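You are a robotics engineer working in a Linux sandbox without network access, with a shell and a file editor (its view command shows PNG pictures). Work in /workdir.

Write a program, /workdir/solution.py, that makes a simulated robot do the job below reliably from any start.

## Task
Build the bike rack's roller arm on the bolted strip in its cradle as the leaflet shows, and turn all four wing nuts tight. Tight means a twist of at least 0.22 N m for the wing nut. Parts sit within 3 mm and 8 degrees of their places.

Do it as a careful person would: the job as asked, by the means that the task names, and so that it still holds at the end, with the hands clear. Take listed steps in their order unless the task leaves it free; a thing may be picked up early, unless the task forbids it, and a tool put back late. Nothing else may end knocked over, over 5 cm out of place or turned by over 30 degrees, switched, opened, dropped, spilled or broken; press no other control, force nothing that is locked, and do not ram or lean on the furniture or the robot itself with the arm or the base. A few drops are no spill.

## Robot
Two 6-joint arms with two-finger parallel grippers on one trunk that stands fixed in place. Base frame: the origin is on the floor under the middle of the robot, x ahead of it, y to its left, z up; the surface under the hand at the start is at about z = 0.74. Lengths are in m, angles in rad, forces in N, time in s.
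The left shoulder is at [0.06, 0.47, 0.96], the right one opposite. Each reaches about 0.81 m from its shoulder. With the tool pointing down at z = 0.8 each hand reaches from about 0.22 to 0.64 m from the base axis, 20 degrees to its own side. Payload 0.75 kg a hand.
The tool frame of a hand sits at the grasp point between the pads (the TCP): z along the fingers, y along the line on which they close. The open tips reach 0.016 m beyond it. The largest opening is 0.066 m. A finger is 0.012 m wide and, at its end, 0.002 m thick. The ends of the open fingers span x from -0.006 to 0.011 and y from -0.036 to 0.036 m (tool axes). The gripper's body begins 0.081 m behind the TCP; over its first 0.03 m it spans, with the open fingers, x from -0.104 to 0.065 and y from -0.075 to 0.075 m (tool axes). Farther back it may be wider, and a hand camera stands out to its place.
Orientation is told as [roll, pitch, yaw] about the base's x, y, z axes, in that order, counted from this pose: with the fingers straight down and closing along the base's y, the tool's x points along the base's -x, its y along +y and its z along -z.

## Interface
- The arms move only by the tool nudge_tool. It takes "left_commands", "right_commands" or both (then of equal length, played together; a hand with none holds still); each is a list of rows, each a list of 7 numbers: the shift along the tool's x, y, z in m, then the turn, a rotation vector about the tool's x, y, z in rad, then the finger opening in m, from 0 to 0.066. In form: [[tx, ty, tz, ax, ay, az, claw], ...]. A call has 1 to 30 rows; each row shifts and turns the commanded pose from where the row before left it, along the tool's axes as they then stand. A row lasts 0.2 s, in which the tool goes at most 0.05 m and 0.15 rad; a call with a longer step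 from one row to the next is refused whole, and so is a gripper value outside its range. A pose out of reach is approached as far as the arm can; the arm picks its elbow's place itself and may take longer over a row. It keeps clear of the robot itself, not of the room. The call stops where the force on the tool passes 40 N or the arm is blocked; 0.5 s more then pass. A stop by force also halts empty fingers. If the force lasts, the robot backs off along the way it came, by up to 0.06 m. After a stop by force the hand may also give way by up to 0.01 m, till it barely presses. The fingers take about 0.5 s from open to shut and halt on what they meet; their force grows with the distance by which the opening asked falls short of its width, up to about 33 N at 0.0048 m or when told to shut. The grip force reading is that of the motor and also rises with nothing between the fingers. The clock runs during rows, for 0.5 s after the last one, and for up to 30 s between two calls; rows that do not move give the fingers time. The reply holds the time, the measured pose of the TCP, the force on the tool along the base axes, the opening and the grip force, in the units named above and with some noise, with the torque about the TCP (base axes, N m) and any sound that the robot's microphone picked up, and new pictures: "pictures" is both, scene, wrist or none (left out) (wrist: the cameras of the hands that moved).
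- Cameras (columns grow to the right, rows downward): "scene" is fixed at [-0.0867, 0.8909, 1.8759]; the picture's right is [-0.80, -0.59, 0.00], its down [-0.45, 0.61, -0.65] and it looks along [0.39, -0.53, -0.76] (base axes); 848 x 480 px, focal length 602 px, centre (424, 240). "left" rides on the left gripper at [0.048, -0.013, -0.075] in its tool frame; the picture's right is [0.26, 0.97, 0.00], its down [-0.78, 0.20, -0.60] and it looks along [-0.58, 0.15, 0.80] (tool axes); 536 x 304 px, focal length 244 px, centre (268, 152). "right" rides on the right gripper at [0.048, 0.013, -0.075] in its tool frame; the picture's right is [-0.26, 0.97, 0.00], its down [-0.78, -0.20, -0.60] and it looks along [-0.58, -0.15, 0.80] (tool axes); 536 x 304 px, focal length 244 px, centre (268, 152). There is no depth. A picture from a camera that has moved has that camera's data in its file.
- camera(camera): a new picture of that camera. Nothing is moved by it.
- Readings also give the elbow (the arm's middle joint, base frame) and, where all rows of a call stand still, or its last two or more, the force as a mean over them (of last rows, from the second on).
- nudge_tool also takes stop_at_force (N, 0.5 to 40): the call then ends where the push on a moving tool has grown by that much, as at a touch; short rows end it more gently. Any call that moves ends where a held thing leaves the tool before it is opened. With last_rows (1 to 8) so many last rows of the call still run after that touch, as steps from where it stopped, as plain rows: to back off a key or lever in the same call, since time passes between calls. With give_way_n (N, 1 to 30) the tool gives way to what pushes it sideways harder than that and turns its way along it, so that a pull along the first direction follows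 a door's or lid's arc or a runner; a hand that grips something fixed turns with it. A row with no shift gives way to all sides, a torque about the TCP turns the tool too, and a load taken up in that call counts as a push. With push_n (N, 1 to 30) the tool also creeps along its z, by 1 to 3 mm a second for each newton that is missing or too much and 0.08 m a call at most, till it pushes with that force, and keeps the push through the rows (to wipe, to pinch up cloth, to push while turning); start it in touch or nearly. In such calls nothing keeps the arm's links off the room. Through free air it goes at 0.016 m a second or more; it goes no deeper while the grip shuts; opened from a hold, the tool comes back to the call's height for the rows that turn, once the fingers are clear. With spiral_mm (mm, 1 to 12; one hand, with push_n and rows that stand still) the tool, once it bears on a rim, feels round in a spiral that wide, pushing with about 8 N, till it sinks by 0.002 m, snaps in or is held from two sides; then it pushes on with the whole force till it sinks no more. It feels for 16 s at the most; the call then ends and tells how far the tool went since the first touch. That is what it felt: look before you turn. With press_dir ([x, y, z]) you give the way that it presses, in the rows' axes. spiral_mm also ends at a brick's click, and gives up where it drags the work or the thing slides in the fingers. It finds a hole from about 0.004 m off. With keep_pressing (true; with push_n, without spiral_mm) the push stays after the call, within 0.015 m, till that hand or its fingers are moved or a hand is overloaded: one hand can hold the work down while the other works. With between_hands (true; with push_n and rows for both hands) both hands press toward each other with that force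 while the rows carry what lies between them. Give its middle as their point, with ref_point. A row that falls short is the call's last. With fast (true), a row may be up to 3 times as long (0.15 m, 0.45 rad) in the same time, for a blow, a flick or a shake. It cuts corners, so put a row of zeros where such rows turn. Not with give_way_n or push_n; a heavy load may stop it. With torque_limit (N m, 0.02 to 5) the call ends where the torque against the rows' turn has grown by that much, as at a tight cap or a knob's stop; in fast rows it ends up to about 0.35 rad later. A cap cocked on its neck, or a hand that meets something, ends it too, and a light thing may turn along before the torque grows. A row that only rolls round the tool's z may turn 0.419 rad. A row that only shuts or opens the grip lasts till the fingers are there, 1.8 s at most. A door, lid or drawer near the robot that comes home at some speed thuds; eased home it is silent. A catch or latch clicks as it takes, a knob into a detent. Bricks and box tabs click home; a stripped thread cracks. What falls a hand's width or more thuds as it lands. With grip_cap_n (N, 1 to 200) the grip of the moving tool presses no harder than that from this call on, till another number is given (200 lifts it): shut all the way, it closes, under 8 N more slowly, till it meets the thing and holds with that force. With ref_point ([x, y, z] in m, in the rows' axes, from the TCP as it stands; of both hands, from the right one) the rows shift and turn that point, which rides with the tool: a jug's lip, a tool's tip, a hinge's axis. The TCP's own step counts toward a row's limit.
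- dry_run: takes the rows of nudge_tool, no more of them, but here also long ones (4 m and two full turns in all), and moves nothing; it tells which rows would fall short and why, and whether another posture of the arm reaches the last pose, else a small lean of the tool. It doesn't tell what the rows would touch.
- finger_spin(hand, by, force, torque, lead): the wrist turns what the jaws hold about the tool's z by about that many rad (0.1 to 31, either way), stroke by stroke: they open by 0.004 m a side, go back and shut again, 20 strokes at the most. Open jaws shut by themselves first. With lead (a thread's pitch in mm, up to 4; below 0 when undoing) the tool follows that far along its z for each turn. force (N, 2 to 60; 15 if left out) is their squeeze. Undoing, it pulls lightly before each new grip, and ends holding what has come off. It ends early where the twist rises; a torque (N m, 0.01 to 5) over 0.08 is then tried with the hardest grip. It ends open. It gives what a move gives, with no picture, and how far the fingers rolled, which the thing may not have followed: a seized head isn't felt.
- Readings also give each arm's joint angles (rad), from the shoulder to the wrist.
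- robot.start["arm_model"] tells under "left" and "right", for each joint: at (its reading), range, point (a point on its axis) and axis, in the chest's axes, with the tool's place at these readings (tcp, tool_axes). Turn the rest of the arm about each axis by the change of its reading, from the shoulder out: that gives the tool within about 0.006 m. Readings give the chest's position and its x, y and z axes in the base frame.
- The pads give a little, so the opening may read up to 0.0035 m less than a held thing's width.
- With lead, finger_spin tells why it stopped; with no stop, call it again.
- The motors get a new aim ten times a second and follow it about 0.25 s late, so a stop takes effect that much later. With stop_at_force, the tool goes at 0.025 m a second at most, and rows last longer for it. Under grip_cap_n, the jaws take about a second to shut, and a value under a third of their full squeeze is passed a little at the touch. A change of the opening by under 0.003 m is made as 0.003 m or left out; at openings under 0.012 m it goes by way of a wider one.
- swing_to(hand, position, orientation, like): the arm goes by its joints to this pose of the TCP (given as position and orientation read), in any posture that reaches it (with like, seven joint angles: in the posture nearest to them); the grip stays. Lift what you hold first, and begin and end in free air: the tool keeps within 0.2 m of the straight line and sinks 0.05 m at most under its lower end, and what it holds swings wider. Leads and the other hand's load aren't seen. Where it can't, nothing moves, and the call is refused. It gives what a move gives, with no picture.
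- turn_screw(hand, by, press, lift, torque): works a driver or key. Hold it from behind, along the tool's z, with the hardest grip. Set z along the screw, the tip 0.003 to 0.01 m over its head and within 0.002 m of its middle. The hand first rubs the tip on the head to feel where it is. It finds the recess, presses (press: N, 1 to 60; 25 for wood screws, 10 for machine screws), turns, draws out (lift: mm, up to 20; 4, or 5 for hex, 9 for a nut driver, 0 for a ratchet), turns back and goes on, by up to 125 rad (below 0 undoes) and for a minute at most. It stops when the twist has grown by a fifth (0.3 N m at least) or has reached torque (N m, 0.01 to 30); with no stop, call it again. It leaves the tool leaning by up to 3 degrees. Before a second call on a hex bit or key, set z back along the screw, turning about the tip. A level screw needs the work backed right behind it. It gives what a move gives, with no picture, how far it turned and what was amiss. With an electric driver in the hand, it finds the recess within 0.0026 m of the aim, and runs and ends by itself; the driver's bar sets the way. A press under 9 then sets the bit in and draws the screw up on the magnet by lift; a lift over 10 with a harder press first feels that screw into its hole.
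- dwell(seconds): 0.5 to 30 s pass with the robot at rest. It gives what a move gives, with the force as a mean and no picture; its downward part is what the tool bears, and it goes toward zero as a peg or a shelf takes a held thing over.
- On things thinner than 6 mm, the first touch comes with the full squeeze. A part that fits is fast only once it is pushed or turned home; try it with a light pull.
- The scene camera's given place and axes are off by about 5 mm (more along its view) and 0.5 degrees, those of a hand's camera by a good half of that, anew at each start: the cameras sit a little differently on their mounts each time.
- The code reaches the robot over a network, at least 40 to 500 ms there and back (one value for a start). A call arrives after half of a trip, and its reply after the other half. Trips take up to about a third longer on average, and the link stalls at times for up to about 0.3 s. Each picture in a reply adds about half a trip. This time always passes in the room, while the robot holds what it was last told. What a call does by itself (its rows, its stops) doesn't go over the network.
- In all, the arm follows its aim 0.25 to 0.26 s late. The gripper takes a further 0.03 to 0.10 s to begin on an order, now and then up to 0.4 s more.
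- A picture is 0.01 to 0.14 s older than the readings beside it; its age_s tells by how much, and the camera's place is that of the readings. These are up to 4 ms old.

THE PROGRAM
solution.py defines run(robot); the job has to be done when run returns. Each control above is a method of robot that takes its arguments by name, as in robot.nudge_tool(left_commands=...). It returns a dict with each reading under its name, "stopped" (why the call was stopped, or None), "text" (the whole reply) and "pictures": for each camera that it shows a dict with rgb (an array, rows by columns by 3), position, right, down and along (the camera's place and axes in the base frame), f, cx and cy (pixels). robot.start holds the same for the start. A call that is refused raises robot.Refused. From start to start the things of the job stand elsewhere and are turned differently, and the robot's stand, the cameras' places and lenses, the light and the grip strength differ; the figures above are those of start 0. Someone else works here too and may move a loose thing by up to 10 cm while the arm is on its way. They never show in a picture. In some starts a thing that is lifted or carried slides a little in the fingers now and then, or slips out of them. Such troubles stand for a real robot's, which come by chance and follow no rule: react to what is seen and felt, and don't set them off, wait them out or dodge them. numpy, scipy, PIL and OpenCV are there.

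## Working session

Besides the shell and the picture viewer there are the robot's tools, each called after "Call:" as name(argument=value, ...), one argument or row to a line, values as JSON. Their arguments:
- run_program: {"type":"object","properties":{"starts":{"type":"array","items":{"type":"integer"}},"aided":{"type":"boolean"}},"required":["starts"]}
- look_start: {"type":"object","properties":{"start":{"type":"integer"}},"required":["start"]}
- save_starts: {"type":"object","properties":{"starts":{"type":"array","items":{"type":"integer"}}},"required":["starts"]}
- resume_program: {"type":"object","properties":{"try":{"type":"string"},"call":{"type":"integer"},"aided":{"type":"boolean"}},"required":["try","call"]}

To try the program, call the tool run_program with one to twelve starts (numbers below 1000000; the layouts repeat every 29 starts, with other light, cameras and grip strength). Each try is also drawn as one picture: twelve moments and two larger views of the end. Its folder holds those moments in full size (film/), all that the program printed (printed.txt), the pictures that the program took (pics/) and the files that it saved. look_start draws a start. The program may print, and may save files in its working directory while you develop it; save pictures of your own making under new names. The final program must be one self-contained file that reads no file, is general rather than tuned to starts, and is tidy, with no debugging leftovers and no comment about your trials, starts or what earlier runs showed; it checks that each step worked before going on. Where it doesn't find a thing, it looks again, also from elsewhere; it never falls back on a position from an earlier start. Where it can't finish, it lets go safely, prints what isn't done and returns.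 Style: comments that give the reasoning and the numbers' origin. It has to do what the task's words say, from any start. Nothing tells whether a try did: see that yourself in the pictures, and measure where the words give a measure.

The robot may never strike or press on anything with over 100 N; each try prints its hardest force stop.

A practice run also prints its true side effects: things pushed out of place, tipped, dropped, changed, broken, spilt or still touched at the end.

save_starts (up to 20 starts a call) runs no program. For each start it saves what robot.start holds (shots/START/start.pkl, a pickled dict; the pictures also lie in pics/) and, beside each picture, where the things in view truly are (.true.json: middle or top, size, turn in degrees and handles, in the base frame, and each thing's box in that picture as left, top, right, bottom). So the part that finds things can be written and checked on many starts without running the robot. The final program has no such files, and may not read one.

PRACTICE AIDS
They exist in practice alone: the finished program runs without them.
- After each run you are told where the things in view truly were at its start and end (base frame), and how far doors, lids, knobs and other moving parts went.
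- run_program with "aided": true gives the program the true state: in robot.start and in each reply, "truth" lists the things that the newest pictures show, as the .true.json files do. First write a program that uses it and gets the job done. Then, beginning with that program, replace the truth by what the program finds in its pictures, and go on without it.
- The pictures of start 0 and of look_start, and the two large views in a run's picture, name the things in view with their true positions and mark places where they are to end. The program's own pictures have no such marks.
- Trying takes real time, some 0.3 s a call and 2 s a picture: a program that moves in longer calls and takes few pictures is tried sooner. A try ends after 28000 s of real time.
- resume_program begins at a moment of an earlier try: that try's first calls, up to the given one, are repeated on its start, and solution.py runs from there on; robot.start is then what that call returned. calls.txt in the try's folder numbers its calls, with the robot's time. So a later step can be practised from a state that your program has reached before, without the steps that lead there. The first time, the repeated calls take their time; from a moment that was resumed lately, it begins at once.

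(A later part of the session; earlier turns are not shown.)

```bash
cd /workdir; cat src/10_find.py
```

```text
# ---------------------------------------------------------------- finding things

def evidence(view, kind):
    """How much each pixel looks like this kind of part. The limits are those of the parts' tints against the
    table's in many pictures: nylon and steel are grey, plywood is striped, the roller yellower, the pulley red."""
    if kind is PULLEY:
        return ramp(-view.green, 0.1, 0.25)
    if kind is ROLLER:
        return ramp(view.green, 0.003, 0.022) * ramp(-view.blue, -0.3, -0.18)
    texture = blur(norm(np.dstack(np.gradient(np.log(blur(view.rgb, 0.5).mean(2) + 6)))), 1.5)
    busy = ramp(texture / np.percentile(texture[view.free > 0], 30), 1.9, 4.8)
    if kind is WASHER:
        return ramp(view.light, 0.1, 0.35) * ramp(view.blue, 0.38, 0.5) * ramp(-view.blue, -0.85, -0.75)
    if kind is NUT:
        return np.maximum(busy, ramp(view.light, 0.1, 0.35)) * ramp(view.blue, 0.2, 0.4) * ramp(-view.blue, -0.85, -0.74)
    return busy * ramp(-view.blue, -0.5, -0.38) * ramp(view.green, -0.08, -0.04)


def interior(kind):
    """Points that fill a part, short of its faces."""
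    points = np.random.default_rng(0).uniform(-1, 1, (6000, 3)) * np.abs(kind.shape.corners).max(0)
    return points[np.min([solid.gap(points) for solid in kind.shape.solids], 0) < -0.0008][:60]


INTERIORS = {kind: interior(kind) for kind in GRASPS}


def guesses(kind, foot):
    """The poses in which a part may be met over a point of a board or of the table."""
    yaws = about(2, np.arange(12) * np.pi / 6)
    turns = [yaws[0]]
    if kind is NUT:     # upright; on the side of its hub and one wing; on both wing tips; with these down over a board's edge
        turns = [*yaws[:6]] + [yaw @ about(1, tilt) @ about(2, roll) for yaw in yaws
                               for tilt, roll in ((np.pi / 2, -0.33), (np.pi / 2, 0.33), (2.04, 0), (2.4, 0))]
    if kind in (SHORT, PULLEY):         # leaning on a peg or on a board's edge
        turns += [yaw @ about(1, 0.35) for yaw in yaws[::2]]
    if kind in (SHORT, ROLLER, LONG):
        turns += [yaw @ about(0, np.pi / 2) for yaw in yaws[:6]]
    poses = [resting(kind, foot, turned) for turned in turns]
    return poses + [poses[0].shifted(0.008 * UP)] * (kind in (WASHER, PULLEY))          # on a peg's collar


class Search:
    """Finds loose parts in some views: first by their colours, where all views agree, then by their edges."""

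    def __init__(self, world, views):
        self.world, self.views = world, views
        self.evidence = functools.cache(lambda view, kind: evidence(view, kind).astype(np.float32))
        fixed = [body for body in world.bodies() if body not in world.boards + world.loose]
        self.open = {}
        for view in views:
            covered = np.any([view.covers(body) for body in fixed], 0)
            # The boards' own edges and pegs would pass for parts.
            plates, pegs = (np.any([view.outline(board.pose.out(solid.corners)) for board in world.boards
                                    for solid in BOARD_SHAPE.solids[which]], 0) for which in (slice(1), slice(1, None)))
            doubtful = (grown(plates, 3) & grown(~plates, 3)) | grown(pegs, 1)
            self.open[view] = view.free * ~grown(covered, 3) * np.where(doubtful, 0.1, 1).astype(np.float32)

    def agreement(self, kind, points, views):
        """The mean evidence for points; near views count most, and what few views see counts less."""
        total = weights = 0
        for view in views:
            uv = view.project(points)
            weight = sample(self.open[view], uv) * np.minimum((0.33 / norm(points - view.camera.p)) ** 3, 1.5)
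            total, weights = total + weight * sample(self.evidence(view, kind), uv), weights + weight
        return total / (weights + 0.15)

    def spots(self, kind, middle, reach):
        """Places that may hold such a part, the likeliest first."""
        step = 0.004
        cells = np.stack(np.meshgrid(*[np.arange(-r, r, step) for r in reach], 0.0, indexing="ij"), -1)[:, :, 0] + [*middle[:2], 0]
        height = 0.753 if kind is NUT else 0.757 if kind.length < 0.02 else 0.762
        score = blur(self.agreement(kind, cells + height * UP, self.views), 0.2 * kind.width / step)
        # The table begins 0.25 m in front of the cradle; what lies on the floor beyond it is of no account.
        score[self.world.cradle.pose.into(cells)[..., 0] < -0.235] = 0
        peaks = (score > 0.2) & (score >= cv2.dilate(score, np.ones((7, 7), np.uint8)))
        return cells[peaks][np.argsort(-score[peaks])] + height * UP

    def nearest(self, point, count=5):
        seen = [view for view in self.views if sample(self.open[view], view.project(point + 0.01 * CORNERS)).mean() > 0.5]
        return sorted(seen, key=lambda view: norm(view.camera.p - point))[:count]

    def judge(self, kind, fit, views):
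        """From 0 to 1: edges along the contour, the right colour inside, and resting on something."""
        colour = self.agreement(kind, fit.pose.out(INTERIORS[kind]), views).mean()
        skin = fit.pose.out(kind.skin)
        under = (skin[:, 2] - self.world.floor(skin)).min()
        return fit.share * ramp(colour, 0.15, 0.65) ** 0.5 * (1 - 0.5 * ramp(-under, 0.002, 0.008) - 0.5 * ramp(under, 0.009, 0.02))

    def part_at(self, kind, spot, others):
        """The part of this kind that best explains the views round a spot."""
        views = self.nearest(spot)
        if not views:
            return None
        foot = np.r_[spot[:2], self.world.floor(spot)]
        shifts = np.array([[x, y, 0] for x in np.linspace(-1, 1, 9) for y in np.linspace(-1, 1, 9)]) * 0.45 * kind.shape.radius
        starts = []
        for pose in guesses(kind, foot):
            fill = self.agreement(kind, pose.out(INTERIORS[kind]) + shifts[:, None], views).mean(1)
            starts.append((fill.max(), pose.shifted(shifts[fill.argmax()])))
        starts.sort(key=lambda start: -start[0])
        unsure = [slide(0.004), slide(0.002, [UP]), twist(0.16), twist(0.12, np.eye(3)[:2])]
        fits = [Fit(Part(kind, pose), views, unsure, others, 1000, 1) for _, pose in starts[:30 if kind is NUT else 7]]
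        fits.sort(key=lambda fit: -self.judge(kind, fit, views))
        fits = [Fit(Part(kind, fit.pose), views, [0.6 * way for way in unsure], others, 500, 2) for fit in fits[:4]]
        best = max(fits, key=lambda fit: self.judge(kind, fit, views))
        part = Part(kind, best.pose)
        part.score, part.views = self.judge(kind, best, views), views
        return part

    def parts(self, wanted, middle, reach, known=()):
        """Up to the wanted number of each kind. Those that are easiest to tell come first; each then hides what is behind it."""
        found = []
        for kinds in ((PULLEY,), (WASHER,), (ROLLER, LONG, SHORT), (NUT,)):
            taken, rivals = list(known) + found, []
            for kind in kinds:
                spots = [spot for spot in self.spots(kind, middle, reach) if all(part.gap(spot[None], 1)[0] > 0.003 for part in taken)]
                rivals += [self.part_at(kind, spot, taken) for spot in spots[:2 * wanted[kind] + 4 if wanted[kind] else 0]]
            for part in sorted(filter(None, rivals), key=lambda part: -part.score):
                inside = part.pose.out(INTERIORS[part.kind])
                apart = all((other.gap(inside, 1) < 0).mean() < 0.1 and norm(other.pose.p - part.pose.p) > 0.015 for other in list(known) + found)
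                if part.score > 0.3 and apart and sum(other.kind is part.kind for other in found) < wanted[part.kind]:
                    found.append(part)
        return found


def find_leaflet(world, views):
    """The leaflet's stand, from its white face against the table in front of it and beside it."""
    white = [blur(ramp(view.light, 0.1, 0.35) * ramp(view.blue, 0.3, 0.45), 2) for view in views]
    face = [[0.52 * h, y, TABLE + h] for h in (0.012, 0.05, 0.1) for y in np.linspace(-0.2, 0.2, 7)]
    ground = [[-0.012, y, TABLE] for y in np.linspace(-0.2, 0.2, 7)] + [[0.52 * h, y, TABLE + h] for h in (0.012, 0.05, 0.1) for y in (-0.225, 0.225)]

    def contrast(places):
        points = Pose(places * [1, 1, 0], about(2, places[:, 2])).out(face + ground)
        total = weights = 0
        for view, image in zip(views, white):
            uv = view.project(points)
            total, weights = total + sample(image * view.free, uv), weights + sample(view.free, uv)
        mean = total / (weights + 0.3)
        return mean[:, :len(face)].mean(1) - mean[:, len(face):].mean(1)

    place = world.bench.places[CRADLE] + [0.25, 0, 0]
    for span in ([0.15, 0.4, 0.45], [0.03, 0.05, 0.1]):
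        places = place + np.stack(np.meshgrid(*[np.linspace(-s, s, 17) for s in span]), -1).reshape(-1, 3)
        score = contrast(places)
        place = places[score.argmax()]
    if score.max() < 0.25:
        raise Trouble("the leaflet is not to be seen")
    return Body(LEAFLET_SHAPE, Pose(place * [1, 1, 0], about(2, place[2])))


def look_pose(arm, target, facing, distance, tilt, lowest=0.925):
    """A tool pose that shows a point clear of the fingers, which is 19 degrees from the middle of the picture.
    The tool leans outward as far as its reach needs; unless told otherwise, it stays above the bolts."""
    ray = arm.mount.R @ unit([0, -0.336, 1])
    outward = np.cross(unit((target - arm.shoulder) * [1, 1, 0]), UP)
    for lean in np.arange(0, 0.7, 0.05):
        tool = turn(lean * outward) @ about(2, facing) @ about(1, -tilt) @ TOOL_DOWN
        pose = Pose(target - tool @ (distance * ray + arm.mount.p), tool)
        if arm.room(pose) > 0.02 and pose.p[2] > lowest:
            return pose
    return None


def survey(arms, offset):
    """Calibrates both arms on the fixtures, and gives the world with the views that were taken of it.
    `offset` shifts all viewpoints sideways."""
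    bench, views = Bench(arms), []

    def visit(arm, poses):
        taken = []
        for pose in filter(None, poses):
            arm.swing(pose.shifted([0, offset * arm.sign, 0]))
            taken.append(look(arm))
        arm.swing(parking(arm))
        return taken

    for arm in arms:
        arm.error = np.zeros(len(ERROR_SIZE))
        arm.swing(parking(arm))
    # Nothing is known yet, so the first looks are from over the leaflet's height. Their many wrist poses tell its offsets apart.
    for arm in arms:
        own = visit(arm, [Pose((x, arm.sign * y, 1.05), about(2, arm.sign * facing) @ about(1, -tilt) @ TOOL_DOWN)
                          for x, y, facing, tilt in ((0.3, 0.22, 0, 0), (0.42, 0.22, 0, 0), (0.46, 0.42, 0, 0.2),
                                                     (0.33, 0.48, -0.9, 0), (0.45, 0.45, -1.57, 0), (0.4, 0.2, 1.2, 0))])
        bench.mounts[arm] = fit_mount(arm, own)
        bench.rough_wrist(arm, own)
        views += own
    bench.locate(views)
    bench.adjust(views, (10, 6, 3, 2))
    # Closer looks at each peg board and at each half of the cradle, placed from the cradle's middle.
    for arm in arms:
        views += visit(arm, [look_pose(arm, np.r_[bench.places[CRADLE, :2] + (x, arm.sign * y), 0.755], arm.sign * facing, 0.29, tilt)
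                             for x, y, facing, tilt in ((-0.165, 0.39, 0, 0), (-0.025, 0.39, 0, 0), (0.115, 0.39, 0, 0),
                                                        (0.05, 0.48, -1.5, 0), (-0.05, 0.27, -1.5, 0), (-0.1, 0.36, 1.0, 0.2),
                                                        (0.02, 0.22, 0, -0.15), (0.03, 0.16, -0.8, 0.1), (0.02, 0.03, -0.4, 0.2))])
    bench.adjust(views, (5, 3, 2))
    # Only these views show the strips' ends well, so the fixtures are sought once more.
    bench.locate(views)
    if bench.adjust(views, (10, 6, 3, 2)) < 0.8:
        raise Trouble("the pictures do not agree on where the fixtures are")
    world = World(arms, bench)
    world.others.append(find_leaflet(world, views))
    return world, views
```

```bash
cd /workdir; cat src/11_work.py
```

```text
# ---------------------------------------------------------------- taking parts and setting them on bolts

SUPPLY = {WASHER: 4, ROLLER: 2, SHORT: 2, PULLEY: 1, LONG: 1, NUT: 4}
APPROACH = 0.045        # the last look at a part is from this far short of the grasp


def upright(pose):
    """The pose turned about its own place until its z is plumb, with the same end up."""
    return Pose(pose.p, axes(np.sign(pose.z[2] + 1e-9) * UP, pose.R[:, 1]) if abs(pose.R[2, 1]) < 0.9 else axes(UP, np.cross(UP, pose.R[:, 0])))


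def yaw_of(pose):
    return np.arctan2(pose.R[1, 0], pose.R[0, 0])


class Fitter:
    """The steps with single parts. Each one looks before it acts and checks afterward."""

    def __init__(self, world):
        self.world = world
        self.cradle_lost = False

    def make_way(self, arm):
        for other in self.world.arms:
            if other is not arm:
                self.world.park(other)

    def tour(self, arm, sights, distance):
        """Views of points, each with the hand's facing and tilt. Those that the arm can't take safely are left out."""
        world, views = self.world, []
        self.make_way(arm)
        for point, facing, tilt in sights:
            pose = look_pose(arm, point, facing, distance, tilt, lowest=0.82)
            if pose and world.clearance(arm, pose[None], OPEN)[0] > 0.02:
                arm.opening = OPEN
                world.go(arm, pose)
                views.append(look(arm))
        return views

    def settle(self, part):
        """Takes out what a fit adds to a part that plainly stands or lies on the table or a board."""
        pose = part.pose
        if abs(pose.z[2]) > 0.99:
            pose = upright(pose)
        elif abs(pose.z[2]) < 0.1:
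            pose = Pose(pose.p, axes(pose.z * [1, 1, 0], pose.R[:, 1]))
        skin = pose.out(part.kind.skin)
        under = (skin[:, 2] - self.world.floor(skin)).min()
        part.pose = pose.shifted(-under * UP) if under < 0.0025 else pose
        return part

    def find(self, kind, views, middle, reach):
        """Adds the parts of a kind that these views show and that aren't known yet."""
        world = self.world
        if views:
            world.bench.adjust(views, (4, 2), (CRADLE, LEFT_BOARD, RIGHT_BOARD), arms=False, moved=())
            wanted = dict.fromkeys(SUPPLY, 0) | {kind: self.missing(kind)}
            world.loose += map(self.settle, Search(world, views).parts(wanted, middle, reach, world.loose))

    def missing(self, kind):
        return SUPPLY[kind] - sum(part.kind is kind for part in self.world.loose + sum(self.world.stacks, []))

    def seek_near(self, kind, point):
        """Looks round a place where a part was last seen."""
        arm = min(self.world.arms, key=lambda arm: norm(arm.shoulder - point))
        sights = [(np.r_[point[:2] + (x, y), 0.755], facing, 0) for x, y, facing in
                  ((-0.07, 0, 0), (0.05, 0, 0), (0, 0.05, -1.2 * arm.sign), (0, -0.05, 0.9 * arm.sign))]
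        self.find(kind, self.tour(arm, sights, 0.25), point, (0.15, 0.15))

    def seek_everywhere(self, kind, round_number=1):
        """Looks all over the table; each round does so with the hand turned otherwise."""
        middle = self.world.cradle.pose.p
        for arm in self.world.arms:
            if self.missing(kind):
                sights = [(middle + (x, arm.sign * y, 0.755), -0.6 * arm.sign * ((k + round_number) % 3), 0) for k, y in enumerate((0.56, 0.44, 0.32, 0.2, 0.06))
                          for x in (-0.17, -0.06, 0.06, 0.17)[::1 - 2 * (k % 2)]]
                self.find(kind, self.tour(arm, sights, 0.25), middle + (0, 0.33 * arm.sign, 0), (0.27, 0.36))

    def find_strip(self, pose, other):
        """Finds a strip within 0.14 m of its last pose, apart from the other strip: in a map of the pale wood, then by its edges."""
        last, other = (np.r_[known.p[:2], yaw_of(known)] for known in (pose, other))
        views = [view for arm in self.world.arms for view in self.tour(
            arm, [(pose.p + (x, arm.sign * y, 0), facing * arm.sign, 0.1) for x, y, facing in ((-0.03, 0.3, 0), (0.03, 0.24, -1.2), (0, 0.07, 0))], 0.3)]
        pale = mosaic(views, View.pale, pose.p[2] + STRIP[2] / 2) * (beyond(last, STRIP) < 0.14) * (beyond(other, STRIP) > 0.005)
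        x, y, yaw = best_rectangle(pale, STRIP, last[2] + np.arange(-0.6, 0.61, 0.015))
        fit = Fit(Body(STRIP_SHAPE, Pose((x, y, pose.p[2]), about(2, yaw))), views,
                  [slide(0.005, np.eye(3)), twist(0.02, np.eye(3))], sum(self.world.stacks, []))
        dbg("strip found", share=fit.share, count=fit.count, was=pose, now=fit.pose)
        if fit.share < 0.35:
            raise Trouble("a strip is not to be seen")
        return fit.pose

    def find_cradle(self):
        world = self.world
        last = world.bolted.pose.shifted(((BUILT_TOP if world.strip_on else STRIP_TOP) - STRIP[2] / 2) * UP)
        found = self.find_strip(last, Pose() if world.strip_on else world.top_strip.pose)
        world.move_cradle(found.p - last.p, yaw_of(found) - yaw_of(last), last.p)
        self.cradle_lost = False

    def recognise(self, part, view):
        """Fits a loose part to a close view. Tells whether it is there."""
        kind, search = part.kind, Search(self.world, [view])
        others = [other for other in self.world.loose if other is not part and norm(other.pose.p - part.pose.p) < 0.1]
        unsure = [slide(0.003), slide(0.0007, [UP]), twist(0.12), twist(0.06, np.eye(3)[:2])]
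        fits = [Fit(part, [view], unsure, others)]
        if kind is NUT or search.judge(kind, fits[0], [view]) < 0.5:        # it may lie otherwise than was thought
            rival = Search(self.world, [view] + part.views).part_at(kind, part.pose.p, others)
            fits += [Fit(rival, [view], unsure, others)] if rival else []
        # Steel mirrors the table at some angles; from this close, a good outline is proof enough.
        scores = [max(search.judge(kind, fit, [view]), fit.share - 0.2) - 0.03 * k for k, fit in enumerate(fits)]
        dbg("recognise", kind.name, scores=scores, shares=[fit.share for fit in fits], was=part.pose, now=[fit.pose for fit in fits])
        if max(scores) > 0.3:
            part.pose, part.views = fits[np.argmax(scores)].pose, [view] + part.views[:3]
            self.settle(part)
        return max(scores) > 0.3

    def check(self, part, view):
        """Whether a loose part is still there; if not, it is sought nearby."""
        if self.recognise(part, view):
            return True
        self.world.loose.remove(part)
        self.seek_near(part.kind, part.pose.p)
        return False

    def take(self, move):
        """Picks a part up. Tells False if it turned out to lie otherwise, so that a new plan is needed."""
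        world, part, arm, hands = self.world, move.part, move.arm, Hands(move.arm)
        planned, opening = part.pose @ move.grasp, opening_for(move.width)
        approach = backed(planned, APPROACH)
        self.make_way(arm)
        hands.grip(OPEN if world.clearance(arm, approach[None], OPEN)[0] > 0.008 else opening)
        world.go(arm, approach)
        if not self.check(part, look(arm)):
            return False
        tool = world.on_floor(part.pose @ move.grasp, opening)[0]
        if norm(tool.p - planned.p) > 0.005 or norm(turn_vector(tool.R @ planned.R.T)) > 0.2:
            part.failures += 0.1
            return False
        part.failures += 1
        hands.grip(opening)
        hands.creep([tool], tool.z)
        if world.on_floor(tool.shifted(-0.0015 * UP), opening)[1] > 0:      # the arm's height is unsure by that much
            hands.touch_down()
        off = tool.into(arm.pose.p)
        dbg("at grasp", off=off, tool=tool)
        if norm(off) > 0.005:
            hands.line([approach])
            raise Trouble(f"the fingers met something on their way to a {part.kind.name}")
        hands.grip(0)
        dbg("closed", width=arm.width, expected=move.width)
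        # The pads give by up to 3.5 mm; an eight-sided part is 3 mm wider over its corners.
        if not -0.0075 < arm.width - move.width < 0.004 or arm.width < EMPTY:
            hands.grip(opening)
            hands.line([approach])
            raise Trouble(f"the fingers closed to {arm.width:.4f} m on a {part.kind.name}")
        world.loose.remove(part)
        held = arm.pose.inv() @ part.pose
        arm.held = Part(part.kind, Pose(held.p * [1, 0, 1] + move.grasp.inv().p * [0, 1, 0], move.grasp.R.T))
        arm.held.failures, arm.held.stops = part.failures - 1, part.stops
        hands.shift(0.012 * UP, 0.006)
        hands.shift(0.03 * UP)
        return True

    def fit_held(self, arm, view, size=1.0):
        """Finds how the part sits in the fingers, and tells whether it shows there. They centre it and square it
        to their faces; it may slide and swivel between them."""
        held, tool = arm.held, view.tool
        body, (x, y, z) = Body(held.shape, tool @ held.pose), tool.R.T
        unsure = [slide(0.003 * size, [x, z]), slide(0.0004, [y]), twist(0.13 * size, [y]), twist(0.03, [x, z])]
        if held.kind in STRIP_ENDS.values():      # both hands keep it level, but it may roll between the fingers
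            x, y, z = body.pose.R.T
            unsure = [slide(0.003 * size, [y, z]), slide(0.0015 * size, [x]), twist(0.1 * size, [y]), twist(0.015, [x, z])]
        if held.kind.sides < 12:
            unsure.append(twist(0.15 * size, [body.pose.z]))
        fit = Fit(body, [view], unsure)
        dbg("held", held.kind.name, share=fit.share, count=fit.count, was=held.pose, now=tool.inv() @ fit.pose)
        if fit.share > 0.35:
            held.pose = tool.inv() @ fit.pose
        return fit.share > 0.35 or (size < 2.5 and self.fit_held(arm, view, 2.5))

    def see_held(self, arm, size=1.0):
        view = look(arm)
        if not self.fit_held(arm, view, size):
            raise Trouble(f"the {arm.held.kind.name} does not sit in the fingers as it should")
        return view

    def fit_bolt(self, index, view, guess, sizes=(0.002, 0.006)):
        """The pose of a bolt's top as this view shows it, sought ever more widely round a guess. None if it doesn't show."""
        world, arm = self.world, view.arm
        others = sum(world.stacks, []) + ([Body(arm.held.shape, view.tool @ arm.held.pose)] if arm.held else [])
        for size in sizes:
            unsure = [slide(size), slide(0.6 * min(size, 0.003), [UP]), twist(3 * size, np.eye(3)[:2]), twist(5 * size)]
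            fit = Fit(Body(BOLT_SITES[world.strip_on][index], guess), [view], unsure, others)
            dbg("bolt", index, share=fit.share, count=fit.count, was=guess, now=fit.pose)
            if fit.share > 0.35:
                return fit.pose
        return None

    def see_bolt(self, index, view, guess):
        bolt = self.fit_bolt(index, view, guess)
        self.cradle_lost = bolt is None
        if bolt is None:
            raise Trouble("a bolt is not to be seen where it was")
        self.world.note_bolt(index, bolt.p)
        return bolt

    def bolt_in_sight(self, arm, tool, index):
        """How well the upper end of a bolt shows from a tool pose, past the fingers and what they hold."""
        world = self.world
        carried = [world.top_strip] * (arm.held.kind in STRIP_ENDS.values())
        if arm.room(tool) < -0.03 or world.clearance(arm, tool[None], arm.width, arm.held, carried)[0] < 0.005:
            return -NO_WAY
        camera = tool @ arm.true_mount()
        points = (world.bolt(index).p - np.linspace(0, 0.02, 5)[:, None, None] * UP + 0.005 * CORNERS[::2] * [1, 1, 0]).reshape(-1, 3)
        local = camera.into(points)
        seen = (np.abs(local[:, :2]) < local[:, 2:] * [1.0, 0.58]).all(1)
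        for body in (Body(arm.held.shape, tool @ arm.held.pose), Body(fingers_shape(round(arm.width, 3)), tool)):
            seen &= ~body.hides(camera.p, points)
        return seen.mean() - norm(local[0])

    def thread(self, hands, indices, tool_axes):
        """Brings the hole under each hand over its bolt and presses it on. Gives the bolts' poses as the hands see them,
        and how far the part has gone on."""
        world, arms = self.world, hands.arms
        bolts = [world.bolt(index) for index in indices]
        # As it begins to sink, the arm drifts ahead by a millimetre or so. The aim allows for that, and more after a miss.
        leads = np.tile([-0.0006, 0, 0], (len(arms), 1))

        def over(height, shifts=0 * leads):
            """The tools' poses with the part upright, its underside this high over the bolt's tip."""
            return [upright(Pose(bolt.p + shift + (BOLT_TIP - BOLT_TOP + height + arm.held.kind.length / 2) * UP, turned @ arm.held.pose.R))
                    @ arm.held.pose.inv() for arm, bolt, turned, shift in zip(arms, bolts, tool_axes, shifts)]

        def measure():
            """How far the part's underside is below the tips (0 if it is beside one or askew), and each hole's offset."""
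            for arm in arms:
                self.see_held(arm)
            holes = [arm.pose @ arm.held.pose for arm in arms]
            offs = np.array([hole.p - bolt.p for hole, bolt in zip(holes, bolts)])
            square = norm(offs[:, :2]).max() < 0.005 and max(angle_between(hole.z, UP) for hole in holes) < 0.25
            depth = BOLT_TIP - BOLT_TOP + arms[0].held.kind.length / 2 - offs[:, 2].max()
            dbg("pressed", arms[0].held.kind.name, depth=depth, off=offs, tilt=[angle_between(hole.z, UP) for hole in holes])
            return depth * square, offs * [1, 1, 0]

        for attempt in range(6):
            # Right over the bolt, the part hides its end, so the first look is from one side.
            sides = [far * heading(angle) for far in (0.03, 0.042) for angle in np.arange(12) * np.pi / 6]
            side = max(sides, key=lambda side: min(self.bolt_in_sight(arm, tool.shifted(side), index)
                                                   for arm, tool, index in zip(arms, over(0.016), indices)) - 2 * norm(side))
            aside = [tool.shifted(side) for tool in over(0.018)]
            if len(arms) == 1:
                world.go(arms[0], aside[0])
            else:
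                hands.line(aside, 0.015)
            bolts = [self.see_bolt(index, self.see_held(arm), bolt) for arm, index, bolt in zip(arms, indices, bolts)]
            hands.line(over(0.018), 0.012)
            hands.creep(over(0.008), -UP)
            bolts = [self.fit_bolt(index, self.see_held(arm, 0.4), bolt, [0.0007]) or bolt
                     for arm, index, bolt in zip(arms, indices, bolts)]
            hands.creep(over(0.003), -UP)
            dbg("before", off=[(arm.pose @ arm.held.pose).p - bolt.p for arm, bolt in zip(arms, bolts)])
            hands.press(0.015, over(0.003, leads))
            depth, offs = measure()
            # A part that misses stops within 2 mm of the tip's height; a nut that fits, 7 mm under it.
            # In between, the hole's rim is on the tip's flank, and a further push takes it on.
            if 0.002 < depth < 0.0055:
                hands.press(0.006, [pose.shifted(-0.5 * off) for pose, off in zip(hands.poses, offs)])
                depth, offs = measure()
            if depth > 0.005:
                return bolts, depth
            leads = np.clip(leads - 0.2 * offs, -0.002, 0.002)
            hands.shift(0.028 * UP, 0.008)
        raise Trouble(f"the {arms[0].held.kind.name} does not go onto its bolt")

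    def set_on(self, arm, index):
        """Threads the held part on a bolt, lowers it and lets go."""
        world, held, hands, kind = self.world, arm.held, Hands(arm), arm.held.kind
        ends = [held.pose] + [held.pose @ Pose(R=about(0, np.pi))] * (kind is not NUT)
        settings = [Planner(world, kind, index).setting(arm, end.inv()) for end in ends]
        end = np.argmin([setting[0] for setting in settings])
        cost, tool_axes, lowest = settings[end]
        if cost == NO_WAY:
            raise Trouble(f"the {kind.name} sits in the fingers so that it can't be set on its bolt")
        held.pose = ends[end]
        (bolt,), depth = self.thread(hands, [index], [tool_axes])
        if BOLT_TIP - depth > lowest + 0.003 and kind is not NUT:
            short = hands.lower(BOLT_TIP - depth - lowest - 0.001)
            dbg("lowered", off=short)
        turned = arm.pose.R @ held.pose.R
        hands.grip(opening_for(kind.width))
        arm.held = None
        self.rise(arm, bolt.p[2] + 0.018)
        hands.grip(OPEN)
        if not self.is_seated(kind, index, look(arm), bolt, [turned]) and not self.seek_on_bolt(kind, index):
            raise Trouble(f"the {kind.name} is not to be seen on its bolt")

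    def rise(self, arm, height):
        """Straight up, until the fingertips are at this height."""
        rise = height - arm.pose.out(hand_points(arm, arm.width)[0])[:, 2].min()
        Hands(arm).shift(max(rise, 0.005) * UP, 0.015)

    def is_seated(self, kind, index, view, bolt, turns):
        """Whether a view shows such a part, turned in one of these ways, as the next one on a bolt. If so, it is noted."""
        world = self.world
        place = bolt.p + (world.seat(index, kind) + kind.length / 2 - BOLT_TOP) * UP
        # A nut sits loosely on the thread's start until it is turned, and may lean.
        unsure = [slide(0.001), slide(0.002, [UP]), twist(0.15), twist(0.1 if kind is NUT else 0.02, np.eye(3)[:2])]
        fits = [Fit(Part(kind, upright(Pose(place, turned))), [view], unsure, world.stacks[index] + [world.bolted]) for turned in turns]
        fit = max(fits, key=lambda fit: fit.share)
        dbg("seat", kind.name, share=fit.share, count=fit.count, was=Pose(place, fit.pose.R), now=fit.pose)
        seated = fit.share > 0.4 and abs(fit.pose.p[2] - place[2]) < 0.004
        if seated:
            world.stacks[index].append(Part(kind, Pose(place, fit.pose.R)))
        return seated

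    def seek_on_bolt(self, kind, index):
        """Looks from other sides whether such a part is the next one on a bolt."""
        bolt = self.world.bolt(index)
        arm = min(self.world.arms, key=lambda arm: norm(arm.shoulder - bolt.p))
        point = np.r_[bolt.p[:2], self.world.seat(index, kind) + kind.length / 2]
        turns = about(2, np.arange(0, 2 * np.pi / kind.sides, 0.3))
        views = self.tour(arm, [(point, facing * arm.sign, 0.15) for facing in (0, -1.2)], 0.17)
        return any(self.is_seated(kind, index, view, self.fit_bolt(index, view, bolt) or bolt, turns) for view in views)

    def put_down(self, arm, stop):
        """Lays the held part on the table, and looks how it has come to lie."""
        world, held, hands = self.world, arm.held, Hands(arm)
        kind, opening = held.kind, opening_for(arm.width + 0.002)
        tool = stop @ held.pose.inv()
        world.go(arm, tool.shifted(0.03 * UP))
        # A pinched nut may have swivelled beyond telling. No harm: the soft arm feels the table.
        self.fit_held(arm, look(arm))
        # The tool keeps its planned axes and sinks until the part or a fingertip is on the table.
        tool = world.on_floor(resting(kind, stop.p * [1, 1, 0] + TABLE * UP, tool.R @ held.pose.R) @ held.pose.inv(), opening)[0]
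        hands.creep([tool.shifted(0.004 * UP)], -UP)
        hands.press(0.005)
        pose = arm.pose @ held.pose
        hands.grip(opening)
        arm.held = None
        if kind is NUT and pose.z[2] > 0.72:
            pose = upright(Pose(pose.out([0, 0, -0.011]) + 0.011 * UP, pose.R))
        part = Part(kind, resting(kind, pose.p * [1, 1, 0] + TABLE * UP, pose.R))
        part.failures, part.stops = held.failures, held.stops + 1
        world.loose.append(part)
        hands.line([backed(arm.pose, APPROACH).shifted(0.005 * UP)], 0.015)
        hands.grip(OPEN)
        self.check(part, look(arm))

    def empty(self, arm):
        """Lays what a hand holds on the free table. Tells whether it held anything."""
        held = arm.held
        if held and arm.width > EMPTY and arm.opening == 0:
            self.rise(arm, max(arm.pose.p[2], TABLE + 0.04))
            stop = any_stop(self.world, arm, held.kind, held.pose.inv())
            if stop is None:
                raise Trouble(f"there is no free place for the {held.kind.name}")
            held.failures += 0.5
            self.put_down(arm, stop)
            return True
        arm.held = None
        if arm.opening == 0:
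            Hands(arm).grip(opening_for(arm.width))
        self.rise(arm, arm.pose.p[2] + 0.01)
        return False

    def recover(self, arm, kind, index):
        """After trouble, empties the hand and finds out where the part is now."""
        last = arm.pose.p
        if not self.empty(arm) and self.missing(kind):
            if norm((last - self.world.bolt(index).p)[:2]) > 0.03 or not self.seek_on_bolt(kind, index):
                self.seek_near(kind, last)

    def bring(self, kind, index):
        """Gets a part of this kind onto a bolt."""
        world, count, arm = self.world, len(self.world.stacks[index]), None
        searches = 0
        for attempt in range(20):
            try:
                if arm:
                    self.recover(arm, kind, index)
                if self.cradle_lost:
                    self.find_cradle()
                if len(world.stacks[index]) > count:
                    return
                arm, move = None, Planner(world, kind, index).plan([part for part in world.loose if part.kind is kind])
                if move.part is None:
                    searches += 1
                    if searches > 3:
                        break
                    world.loose = [part for part in world.loose if part.kind is not kind]
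                    self.seek_everywhere(kind, searches)
                    continue
                dbg("move", kind.name, index, move.arm.side, cost=move.cost, at=move.part.pose, stop=move.stop, tool=move.part.pose @ move.grasp)
                arm = move.arm
                if self.take(move):
                    if move.stop:
                        self.put_down(arm, move.stop)
                    else:
                        self.set_on(arm, index)
                        return
                arm = None
            except Trouble as trouble:
                print(f"Trying again: {trouble}.")
                dbg("trouble", str(trouble))
        raise Trouble(f"no {kind.name} could be brought onto bolt {index + 1}")
```

```bash
cd /workdir; cat src/12_strip.py src/13_nuts.py src/14_run.py exp/log.py exp/common.py exp/full.py
```

```text
# ---------------------------------------------------------------- the top strip

STRIP_OPENING = STRIP[0] + 0.018


def strip_end(strip, index):
    return strip @ Pose((0, BOLT_Y[index], 0))


def strip_grasp(world, arm, index, places, limit):
    """The best hold on one end of the top strip at all these places, and on the bolts: its cost, and the tool's pose in that
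    end's axes. The fingers close across the width, near the hole. They may lean along the strip; leaning across it,
    they hold it by two edges, which friction allows."""
    inward, along, across, flip = (np.ravel(a) for a in np.meshgrid(
        (-0.014, 0.004, 0.024, 0.045, 0.07, 0.1), np.radians(np.arange(-50, 51, 10)), np.radians(np.arange(-15, 16, 5)), (-1, 1)))
    turned = about(1, across) @ about(0, along) @ about(2, flip * np.pi / 2) @ TOOL_DOWN
    grasps = Pose(np.outer(inward, (0, -arm.sign, 0)) - apply(turned, [PAD_X, 0, 0.008]), turned)
    lying = [strip_end(place, index) @ grasps for place in places]
    built = world.bolt(index).shifted((BUILT_TOP - STRIP[2] / 2 - BOLT_TOP) * UP) @ grasps
    # The camera should look steeply down at the hole, and have it well inside its picture.
    camera = grasps @ arm.mount
    hole = camera.inv().p
    cost = (np.maximum(reach_cost(arm, lying[0], 0.01), reach_cost(arm, lying[-1], 0.14)) + reach_cost(arm, built, 0.05)
            + 0.5 * along ** 2 + 12 * across ** 2 + 6 * np.abs(inward - 0.01) + np.where(arm.room(backed(lying[0], APPROACH)) > 0, 0, NO_WAY)
            + 3 * np.maximum(angle_between(camera.p, UP) - 0.5, 0) + 5 * np.maximum(np.abs(hole[:, 1] / hole[:, 2]) - 0.45, 0))
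    best = (limit, None)
    for k in np.argsort(cost):
        if cost[k] >= best[0]:
            break
        gap = 0.01
        for poses in (lying[-1][k].shifted(np.arange(0, 0.15, 0.02)[:, None] * UP), backed(lying[0][k], [0.02, APPROACH]),
                      lying[0][k].toward(lying[-1][k], np.linspace(0, 1, 6)), built[k].shifted(np.arange(0, 0.05, 0.02)[:, None] * UP)):
            if gap > 0.003:
                gap = min(gap, world.clearance(arm, poses, STRIP_OPENING, but=[world.top_strip]).min())
        if gap > 0.003 and cost[k] + 150 * (0.01 - gap) < best[0]:
            best = (cost[k] + 150 * (0.01 - gap), grasps[k])
    return best if best[1] else (NO_WAY, None)


def plan_strip(world):
    """For both hands in their order: the arm, its end and its grasp; and the place at which the second hand takes hold.
    Where the strip lies far out and to one side, the nearer hand first slides it over its rest toward the other."""
    here, best = world.top_strip.pose, (NO_WAY, None, None)
    first, second = sorted(zip(world.arms, STRIP_ENDS), key=lambda own: norm(own[0].shoulder - strip_end(here, own[1]).p))
    skin = STRIP_SHAPE.solids[0].skin(0.008)
    # The rest's blocks are 0.135 m from its middle and 0.044 m wide, so they still carry the strip after these moves.
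    places = [(0, here)] + [(0.5 + 3 * slide, here.shifted([-0.005, -first[0].sign * slide, 0]).turned(-share * turn_vector(here.R)[2] * UP))
                            for slide in (0, 0.03, 0.06, 0.09, 0.12) for share in (0, 1)]
    for cost, place in places:
        if place is here or min(body.gap(place.out(skin), 0.01).min() for body in world.bodies([world.top_strip, world.rest])) > 0.004:
            far, far_grasp = strip_grasp(world, *second, [place], best[0] - cost - 0.2)
            near, near_grasp = strip_grasp(world, *first, [here, place], best[0] - cost - far) if far_grasp else (NO_WAY, None)
            if near_grasp:
                best = (cost + far + near, [(*first, near_grasp), (*second, far_grasp)], place)
    if best[1] is None:
        raise Trouble("the hands can't reach both ends of the top strip")
    dbg("strip plan", cost=best[0], was=here, now=best[2], turned=[np.r_[1e3 * g.p[1], np.degrees(Rotation.from_matrix(g.R @ TOOL_DOWN).as_euler("zxy"))] for _, _, g in best[1]])
    return best[1:]


class StripFitter(Fitter):
    """The top strip goes over all four bolts at once, so it takes both hands."""

    def take_end(self, arm, index, grasp):
        """Closes a hand on its end of the top strip."""
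        world, hands = self.world, Hands(arm)
        end = Part(STRIP_ENDS[index], strip_end(world.top_strip.pose, index))
        hands.grip(OPEN)
        world.go(arm, backed(end.pose @ grasp, APPROACH))
        fit = Fit(end, [look(arm)], [slide(0.005), slide(0.001, [UP]), twist(0.015)], sum(world.stacks, []))
        dbg("strip end", share=fit.share, count=fit.count, was=end.pose, now=fit.pose)
        if fit.share < 0.4:
            raise Trouble("the top strip is not where it was")
        tool = fit.pose @ grasp
        hands.grip(STRIP_OPENING)
        hands.creep([tool], tool.z)
        hands.grip(0)
        dbg("closed", width=arm.width, off=tool.into(arm.pose.p))
        if not -0.005 < arm.width - STRIP[0] < 0.004:
            raise Trouble(f"the fingers closed to {arm.width:.4f} m on the top strip")
        arm.held = Part(end.kind, arm.pose.inv() @ fit.pose)

    def take_strip(self):
        world = self.world
        holds, place = plan_strip(world)
        for arm, index, grasp in holds:
            self.take_end(arm, index, grasp)
            if place is not world.top_strip.pose:
                Hands(arm).line([strip_end(place, index).shifted(0.002 * UP) @ grasp], 0.008)
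                world.top_strip.pose = place
        hands = Hands(*world.arms)
        hands.shift(0.02 * UP, 0.008)
        hands.shift((BOLT_TIP + STRIP[2] / 2 - place.p[2]) * UP, 0.015)

    def release_strip(self, arms):
        """Opens these hands and lifts them clear."""
        for arm in arms:
            arm.held = None
        Hands(*arms).grip(STRIP_OPENING)
        for arm in arms:
            self.rise(arm, max(arm.pose.p[2] + 0.02, self.world.top_strip.pose.p[2] + 0.04))
            Hands(arm).grip(OPEN)

    def lay_back(self):
        """After trouble, puts the top strip back on its rest with the hands that still have it."""
        world = self.world
        homes = {arm: strip_end(world.top_strip.pose, index) @ arm.held.pose.inv()
                 for arm, index in zip(world.arms, STRIP_ENDS) if arm.held and arm.width > EMPTY}
        for arm in world.arms:
            if arm not in homes:
                self.release_strip([arm])
        if homes:
            hands, homes = Hands(*homes), list(homes.values())
            if norm((hands.poses[0].p - homes[0].p)[:2]) > 0.02:
                lift = BOLT_TIP + STRIP[2] - world.top_strip.pose.p[2]
                hands.shift((homes[0].p[2] + lift - hands.poses[0].p[2]) * UP, 0.008)
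                hands.line([home.shifted(lift * UP) for home in homes], 0.015)
            hands.line([home.shifted(0.012 * UP) for home in homes], 0.015)
            hands.lower(0.014)
            self.release_strip(hands.arms)

    def set_strip(self):
        """Takes the top strip from its rest and lowers it over the bolts."""
        world, hands = self.world, Hands(*self.world.arms)
        for attempt in range(5):
            try:
                if attempt:
                    self.lay_back()
                    world.top_strip.pose = self.find_strip(world.top_strip.pose, world.bolted.pose)
                if self.cradle_lost:
                    self.find_cradle()
                self.take_strip()
                bolts, depth = self.thread(hands, list(STRIP_ENDS), [world.bolted.pose.R @ arm.held.pose.R.T for arm in world.arms])
                short = hands.lower(BOLT_TIP - depth - BUILT_TOP + STRIP[2])
                dbg("lowered", off=short)
                if short.max() > 0.008:
                    raise Trouble("the top strip jams on the bolts")
                break
            except Trouble as trouble:
                print(f"Trying again: {trouble}.")
                dbg("trouble", str(trouble))
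        else:
            raise Trouble("the top strip could not be set on the bolts")
        world.top_strip.pose = world.bolted.pose.shifted((BUILT_TOP - STRIP[2] / 2) * UP)
        world.strip_on = True
        self.release_strip(world.arms)
        for arm, index, bolt in zip(world.arms, STRIP_ENDS, bolts):
            self.check_strip(arm, index, bolt)

    def check_strip(self, arm, index, bolt):
        """The top strip is down if its end shows at the right height, with the bolt standing out of it."""
        seen = self.fit_bolt(index, look(arm), bolt)
        if seen is None or seen.p[2] > bolt.p[2] + 0.004:
            views = self.tour(arm, [(bolt.p, facing * arm.sign, 0.15) for facing in (0, -1.2)], 0.15)
            fits = filter(None, (self.fit_bolt(index, view, bolt) for view in views))
            if min((seen.p[2] for seen in fits), default=np.inf) > bolt.p[2] + 0.005:
                raise Trouble("the top strip does not lie on the spacers")


# ---------------------------------------------------------------- turning the wing nuts

# The fingers stand to both sides of the hub like a fork, and push the wings round with their edges. Nothing is
# squeezed, so the hand may lean and be off the bolt's axis by some millimetres.
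FORK = 0.027
NARROW_FORK = 0.02      # under load, a wing's tip could slip past the wide one
SLACK = 0.9             # from its middle position, the fork turns this far before it meets the wings
PITCH = 0.00125
LIFT = 0.028            # this far back, the fingertips are clear of the wings
# The torque reading includes up to 0.1 N m of the wrist's friction, so this leaves about twice the 0.22 N m asked for.
TIGHT = 0.55
NUT_FOOT = np.array([0, 0, -NUT.length / 2])


def fork_axis(world, index):
    """The arm that reaches a nut with the least lean, and the direction of its fingers."""
    point = world.bolt(index).p + 0.02 * UP
    for lean in np.arange(0, 0.7, 0.02):
        for arm in sorted(world.arms, key=lambda arm: norm(arm.shoulder - point)):
            z = turn(lean * np.cross(unit((point - arm.shoulder) * [1, 1, 0]), UP)) @ -UP
            if joint_room((arm.motors_for(backed(Pose(point, axes(z, [0, 1, 0])), [0, LIFT]))) * [1, 1, 1, 1, 1, 0]).min() > 0.02:
                return arm, z
    raise Trouble("a bolt is out of reach")


def fork_pose(arm, nut, z):
    """The tool's pose astride a nut, with the wrist wound back as far as it goes."""
    # The lower fingertip stays 3 mm over the nut's foot, and the tool's axis meets the nut's half way up the wings.
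    tips = max(0.006, 0.003 + 0.018 * norm(z[:2]))
    place = nut.pose.out(NUT_FOOT) + 0.013 * UP + ((0.013 - tips) / -z[2] - 0.016) * z
    tools = Pose(place, axes(z, np.outer([1, -1], np.cross(z, nut.pose.R[:, 1]))))
    spin = arm.motors_for(tools)[:, 5]
    return tools[np.where(spin > JOINT_LOW[5], spin, np.inf).argmin()]


def spin_rows(arm, angle, step):
    count = int(abs(angle) / step) + 1
    return [[0, 0, 0, 0, 0, angle / count, arm.opening]] * count


class NutFitter(StripFitter):
    def see_nut(self, index, views):
        """Finds how the nut on a bolt is turned and where it is. Its height takes two views to tell."""
        world, nut = self.world, self.world.stacks[index][-1]
        for size, yaws in ((0.0015, [0]), (0.005, np.arange(-4, 5) * np.pi / 9)):
            unsure = [slide(size), slide(0.002 if len(views) > 1 else 0.0003, [UP]), twist(0.2),
                      twist(0.12 if nut.turns < 1 else 0.03, np.eye(3)[:2])]
            fits = [Fit(Part(NUT, upright(nut.pose).turned(yaw * UP)), views, unsure, [world.bolted]) for yaw in yaws]
            fit = max(fits, key=lambda fit: fit.share)
            dbg("nut", index, len(views), share=fit.share, was=nut.pose, now=fit.pose, height=fit.pose.out(NUT_FOOT)[2] - BUILT_TOP, turns=nut.turns)
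            if fit.share > 0.42:
                break
        if fit.share < 0.33:
            raise Trouble("the wing nut is not to be seen on its bolt")
        world.note_bolt(index, fit.pose.out(NUT_FOOT))
        nut.pose = fit.pose

    def astride(self, arm, z, index):
        """Sets the fork on a nut, with one look before the wrist winds back and one after."""
        hands, nut = Hands(arm), self.world.stacks[index][-1]

        def wind_back():
            angle = arm.motors_for(fork_pose(arm, nut, z))[5] - arm.q[5]
            if abs(angle) > 0.2:
                arm.send(spin_rows(arm, angle, 0.4))

        above = backed(fork_pose(arm, nut, z), LIFT)
        if norm(above.p - arm.pose.p) > 0.008 or angle_between(z, arm.pose.z) > 0.1:
            self.world.go(arm, above.turned(2.4 * z))
        views = [look(arm)]
        self.see_nut(index, views)
        wind_back()
        self.see_nut(index, views + [look(arm)])
        wind_back()
        tool = fork_pose(arm, nut, z)
        hands.line([backed(tool, 0.008)], 0.01)
        hands.line([tool], 0.004)
        dbg("astride", off=tool.into(arm.pose.p), spin=arm.q[5])

    def stroke(self, arm, nut, slowly):
        """Turns the fork to the wrist's end. Tells whether the nut held it up before."""
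        start = arm.q[5]
        rows = spin_rows(arm, JOINT_HIGH[5] - start, 0.05 if slowly else 0.4)
        stopped = arm.send(rows, may_stop=True, torque_limit=0.15)
        dbg("stroke", spin=[start, arm.q[5]], torque=arm.motor_torques()[5], stopped=(stopped or "")[:20])
        angle = max(arm.q[5] - start - SLACK, 0)
        nut.turns += angle / (2 * np.pi)
        nut.pose = nut.pose.turned(-angle * UP).shifted(-angle / (2 * np.pi) * PITCH * UP)
        return bool(stopped)

    def pull_tight(self, arm, nut):
        """Turns on in steps that can't overshoot: a seated nut takes up to 6 N m per rad. Tells whether the torque was reached."""
        start = arm.q[5]
        for _ in range(50):
            missing = TIGHT + arm.motor_torques()[5]
            dbg("pull", spin=100 * arm.q[5], torque=TIGHT - missing, width=arm.width)
            if missing < 0 or arm.q[5] > JOINT_HIGH[5] + 0.08:
                break
            arm.send(spin_rows(arm, (missing + 0.1) / 6, 0.4) + arm.still(2), may_stop=True)
        nut.pose = nut.pose.turned(-max(arm.q[5] - start - 0.15, 0) * UP)
        return missing < 0

    def tighten(self, index):
        """Runs the nut on a bolt down, half a turn to a stroke, and pulls it tight."""
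        nut, (arm, z) = self.world.stacks[index][-1], fork_axis(self.world, index)
        hands = Hands(arm)
        self.make_way(arm)
        hands.grip(FORK)
        for _ in range(30):
            self.astride(arm, z, index)
            gap = nut.pose.out(NUT_FOOT)[2] - BUILT_TOP
            # The nut is down after six turns. A stop takes effect 0.25 s late, so the last two are slow.
            low = nut.turns > 4 or gap < 0.002
            if low:
                hands.grip(NARROW_FORK)
            held_up = self.stroke(arm, nut, low)
            # A nut that binds more than 4.5 mm over the strip is cocked on the thread, and is turned back a little.
            cocked = held_up and gap > 0.0045
            tight = held_up and not cocked and self.pull_tight(arm, nut)
            arm.opening = FORK
            back = min(2 * SLACK + 0.5 if cocked else 0.6, arm.q[5] - JOINT_LOW[5])
            arm.send(spin_rows(arm, -back, 0.25), may_stop=True)
            hands.line([backed(arm.pose, LIFT)], 0.012)
            if tight:
                return
        raise Trouble("the wing nut does not run down")

    def fasten(self, index):
        """Sees to it that a bolt has its nut, and that this is tight."""
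        world, stack = self.world, self.world.stacks[index]
        for attempt in range(4):
            if stack[-1].kind is not NUT:
                self.bring(NUT, index)
            try:
                return self.tighten(index)
            except Trouble as trouble:
                print(f"Trying again: {trouble}.")
                dbg("trouble", str(trouble))
                self.rise(fork_axis(world, index)[0], BOLT_TIP + 0.03)
                # Only a nut that has not taken the thread yet can have fallen off.
                if stack[-1].turns < 2:
                    turns = stack.pop().turns
                    if self.seek_on_bolt(NUT, index):
                        stack[-1].turns = turns
                    else:
                        self.seek_near(NUT, world.bolt(index).p)
        raise Trouble(f"the wing nut on bolt {index + 1} could not be tightened")


# ---------------------------------------------------------------- the job

def prepare(arms):
    """Surveys the table, from other viewpoints if need be, and notes the loose parts."""
    for offset in (0, 0.03, 0.06):
        try:
            world, views = survey(arms, offset)
            break
        except Trouble as trouble:
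            print(f"Looking again: {trouble}.")
    else:
        raise Trouble("the cradle, the peg boards and the leaflet could not all be found")
    fitter = NutFitter(world)
    world.loose = [fitter.settle(part) for part in Search(world, views).parts(SUPPLY, world.cradle.pose.p, (0.3, 0.63))]
    return fitter


def let_go(fitter):
    """Puts down whatever the hands still hold, and takes them out of the way."""
    world = fitter.world
    if any(arm.held and arm.held.kind in STRIP_ENDS.values() for arm in world.arms):
        fitter.lay_back()
    for arm in world.arms:
        fitter.empty(arm)
        world.park(arm)


def run(robot):
    steps = [(f"{kind.name} on bolt {index + 1}", NutFitter.bring, (kind, index)) for kind, index in sum(STACKING, [])]
    steps.append(("top strip on the bolts", NutFitter.set_strip, ()))
    steps += [(f"wing nut tight on bolt {index + 1}", NutFitter.fasten, (index,)) for index in (0, 3, 1, 2)]
    # Tightening one nut may draw the strip down from under another, so the first three are tried once more.
    steps += [(f"second check of the wing nut on bolt {index + 1}", NutFitter.fasten, (index,)) for index in (1, 3, 0)]
    fitter = None
    try:
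        fitter = prepare([Arm(robot, side) for side in ("left", "right")])
        while steps:
            name, step, arguments = steps[0]
            dbg("state", fitter.world, name)
            step(fitter, *arguments)
            steps.pop(0)
        print("The roller arm is built and its four wing nuts are tight.")
    except (Trouble, robot.Refused) as trouble:
        print(f"Giving up: {trouble}. Not done: {', '.join(step[0] for step in steps)}.")
    try:
        if fitter:
            let_go(fitter)
    except (Trouble, robot.Refused) as trouble:
        print(f"The hands could not be taken clear: {trouble}.")


import pickle, time, traceback, sys
np.set_printoptions(precision=4, suppress=True, linewidth=200)
LOG = []; DBG = []; STATES = []
def plain(v):
    if isinstance(v, Pose): return ('pose', v.p.copy(), v.R.copy())
    if isinstance(v, (list, tuple)): return [plain(x) for x in v]
    return v
def dbg(tag, *a, **k):
    if tag == 'state': return STATES.append((len(LOG) - 1, a[1:], state_of(a[0])))
    DBG.append((len(LOG) - 1, tag, plain(a), {n: plain(v) for n, v in k.items()}))
class Logged:
    def __init__(s, robot):
        s.r = robot; s.start = robot.start; s.Refused = robot.Refused; s.log = LOG; LOG.append(('start', {}, robot.start))
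    def __getattr__(s, name):
        def call(**kw):
            r = getattr(s.r, name)(**kw); s.log.append((name, kw, r)); return r
        return call
    def dump(s):
        pickle.dump(s.log, open('log.pkl', 'wb')); pickle.dump((DBG, STATES), open('dbg.pkl', 'wb'))
_run = globals().get('run')
def run(robot):
    robot = Logged(robot)
    try: main(robot)
    except Exception as e: print("EXC", repr(e)[:150], [(f.name, f.lineno) for f in traceback.extract_tb(e.__traceback__)][3:])
    finally: robot.dump()
_print = print
def print(*a):
    t = ' '.join(map(str, a)); _print(t.replace('Trying again: ', '').replace('a move was stopped: stopped in ', '')[:260 if t.startswith('EXC') else 70])
NAMED = {k.name: k for k in GRASPS}
def state_of(w):
    P = lambda p: (p.kind.name, p.pose.p, p.pose.R, p.failures, p.turns, p.stops)
    return dict(cradle=(w.cradle.pose.p, w.cradle.pose.R), places=w.bench.places.copy(), bleed=w.bench.bleed.copy(), errors=[a.error.copy() for a in w.arms], loose=[P(p) for p in w.loose],
                stacks=[[P(p) for p in s] for s in w.stacks], top=(w.top_strip.pose.p, w.top_strip.pose.R), leaflet=(w.others[1].pose.p, w.others[1].pose.R),
                strip_on=w.strip_on, opening=[a.opening for a in w.arms], mounts=[(a.mount.p, a.mount.R) for a in w.arms],
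                held=[P(a.held) if a.held and hasattr(a.held, 'kind') else None for a in w.arms])
def world_of(S, arms):
    def P(t):
        p = Part(NAMED[t[0]], Pose(t[1], t[2])); p.failures = t[3]; p.turns, p.stops = t[4:] if len(t) > 4 else (0, 0); return p
    for a, e, o, m, h in zip(arms, S['errors'], S['opening'], S['mounts'], S['held']): a.error = e; a.opening = o; a.mount = Pose(*m); a.held = P(h) if h else None
    B = Bench(arms); B.places = S['places']; B.bleed = S['bleed']; w = World(arms, B)
    w.loose = [P(t) for t in S['loose']]; w.stacks = [[P(t) for t in s] for s in S['stacks']]
    w.top_strip.pose = Pose(*S['top']); w.others.append(Body(LEAFLET_SHAPE, Pose(*S['leaflet']))); w.strip_on = S['strip_on']
    if 'cradle' in S: w.cradle.pose = w.bolted.pose = Pose(*S['cradle'])
    return w
def restore(robot, run, call):
    """call: index in that run's own log"""
    S = [s for c, _, s in pickle.load(open('/workdir/runs/%s/dbg.pkl' % run, 'rb'))[1] if c == call or call < 0][-1]
    st = pickle.load(open('/workdir/shots/%s/start.pkl' % run.split('_start')[1], 'rb'))
    now = robot.start; robot.start = st
    arms = [Arm(robot, s) for s in ('left', 'right')]; robot.start = now
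    for a in arms: a.read(now)
    return world_of(S, arms)
def mm(v): return np.round(np.array(v) * 1e3, 1)
def main(robot): _run(robot)
```

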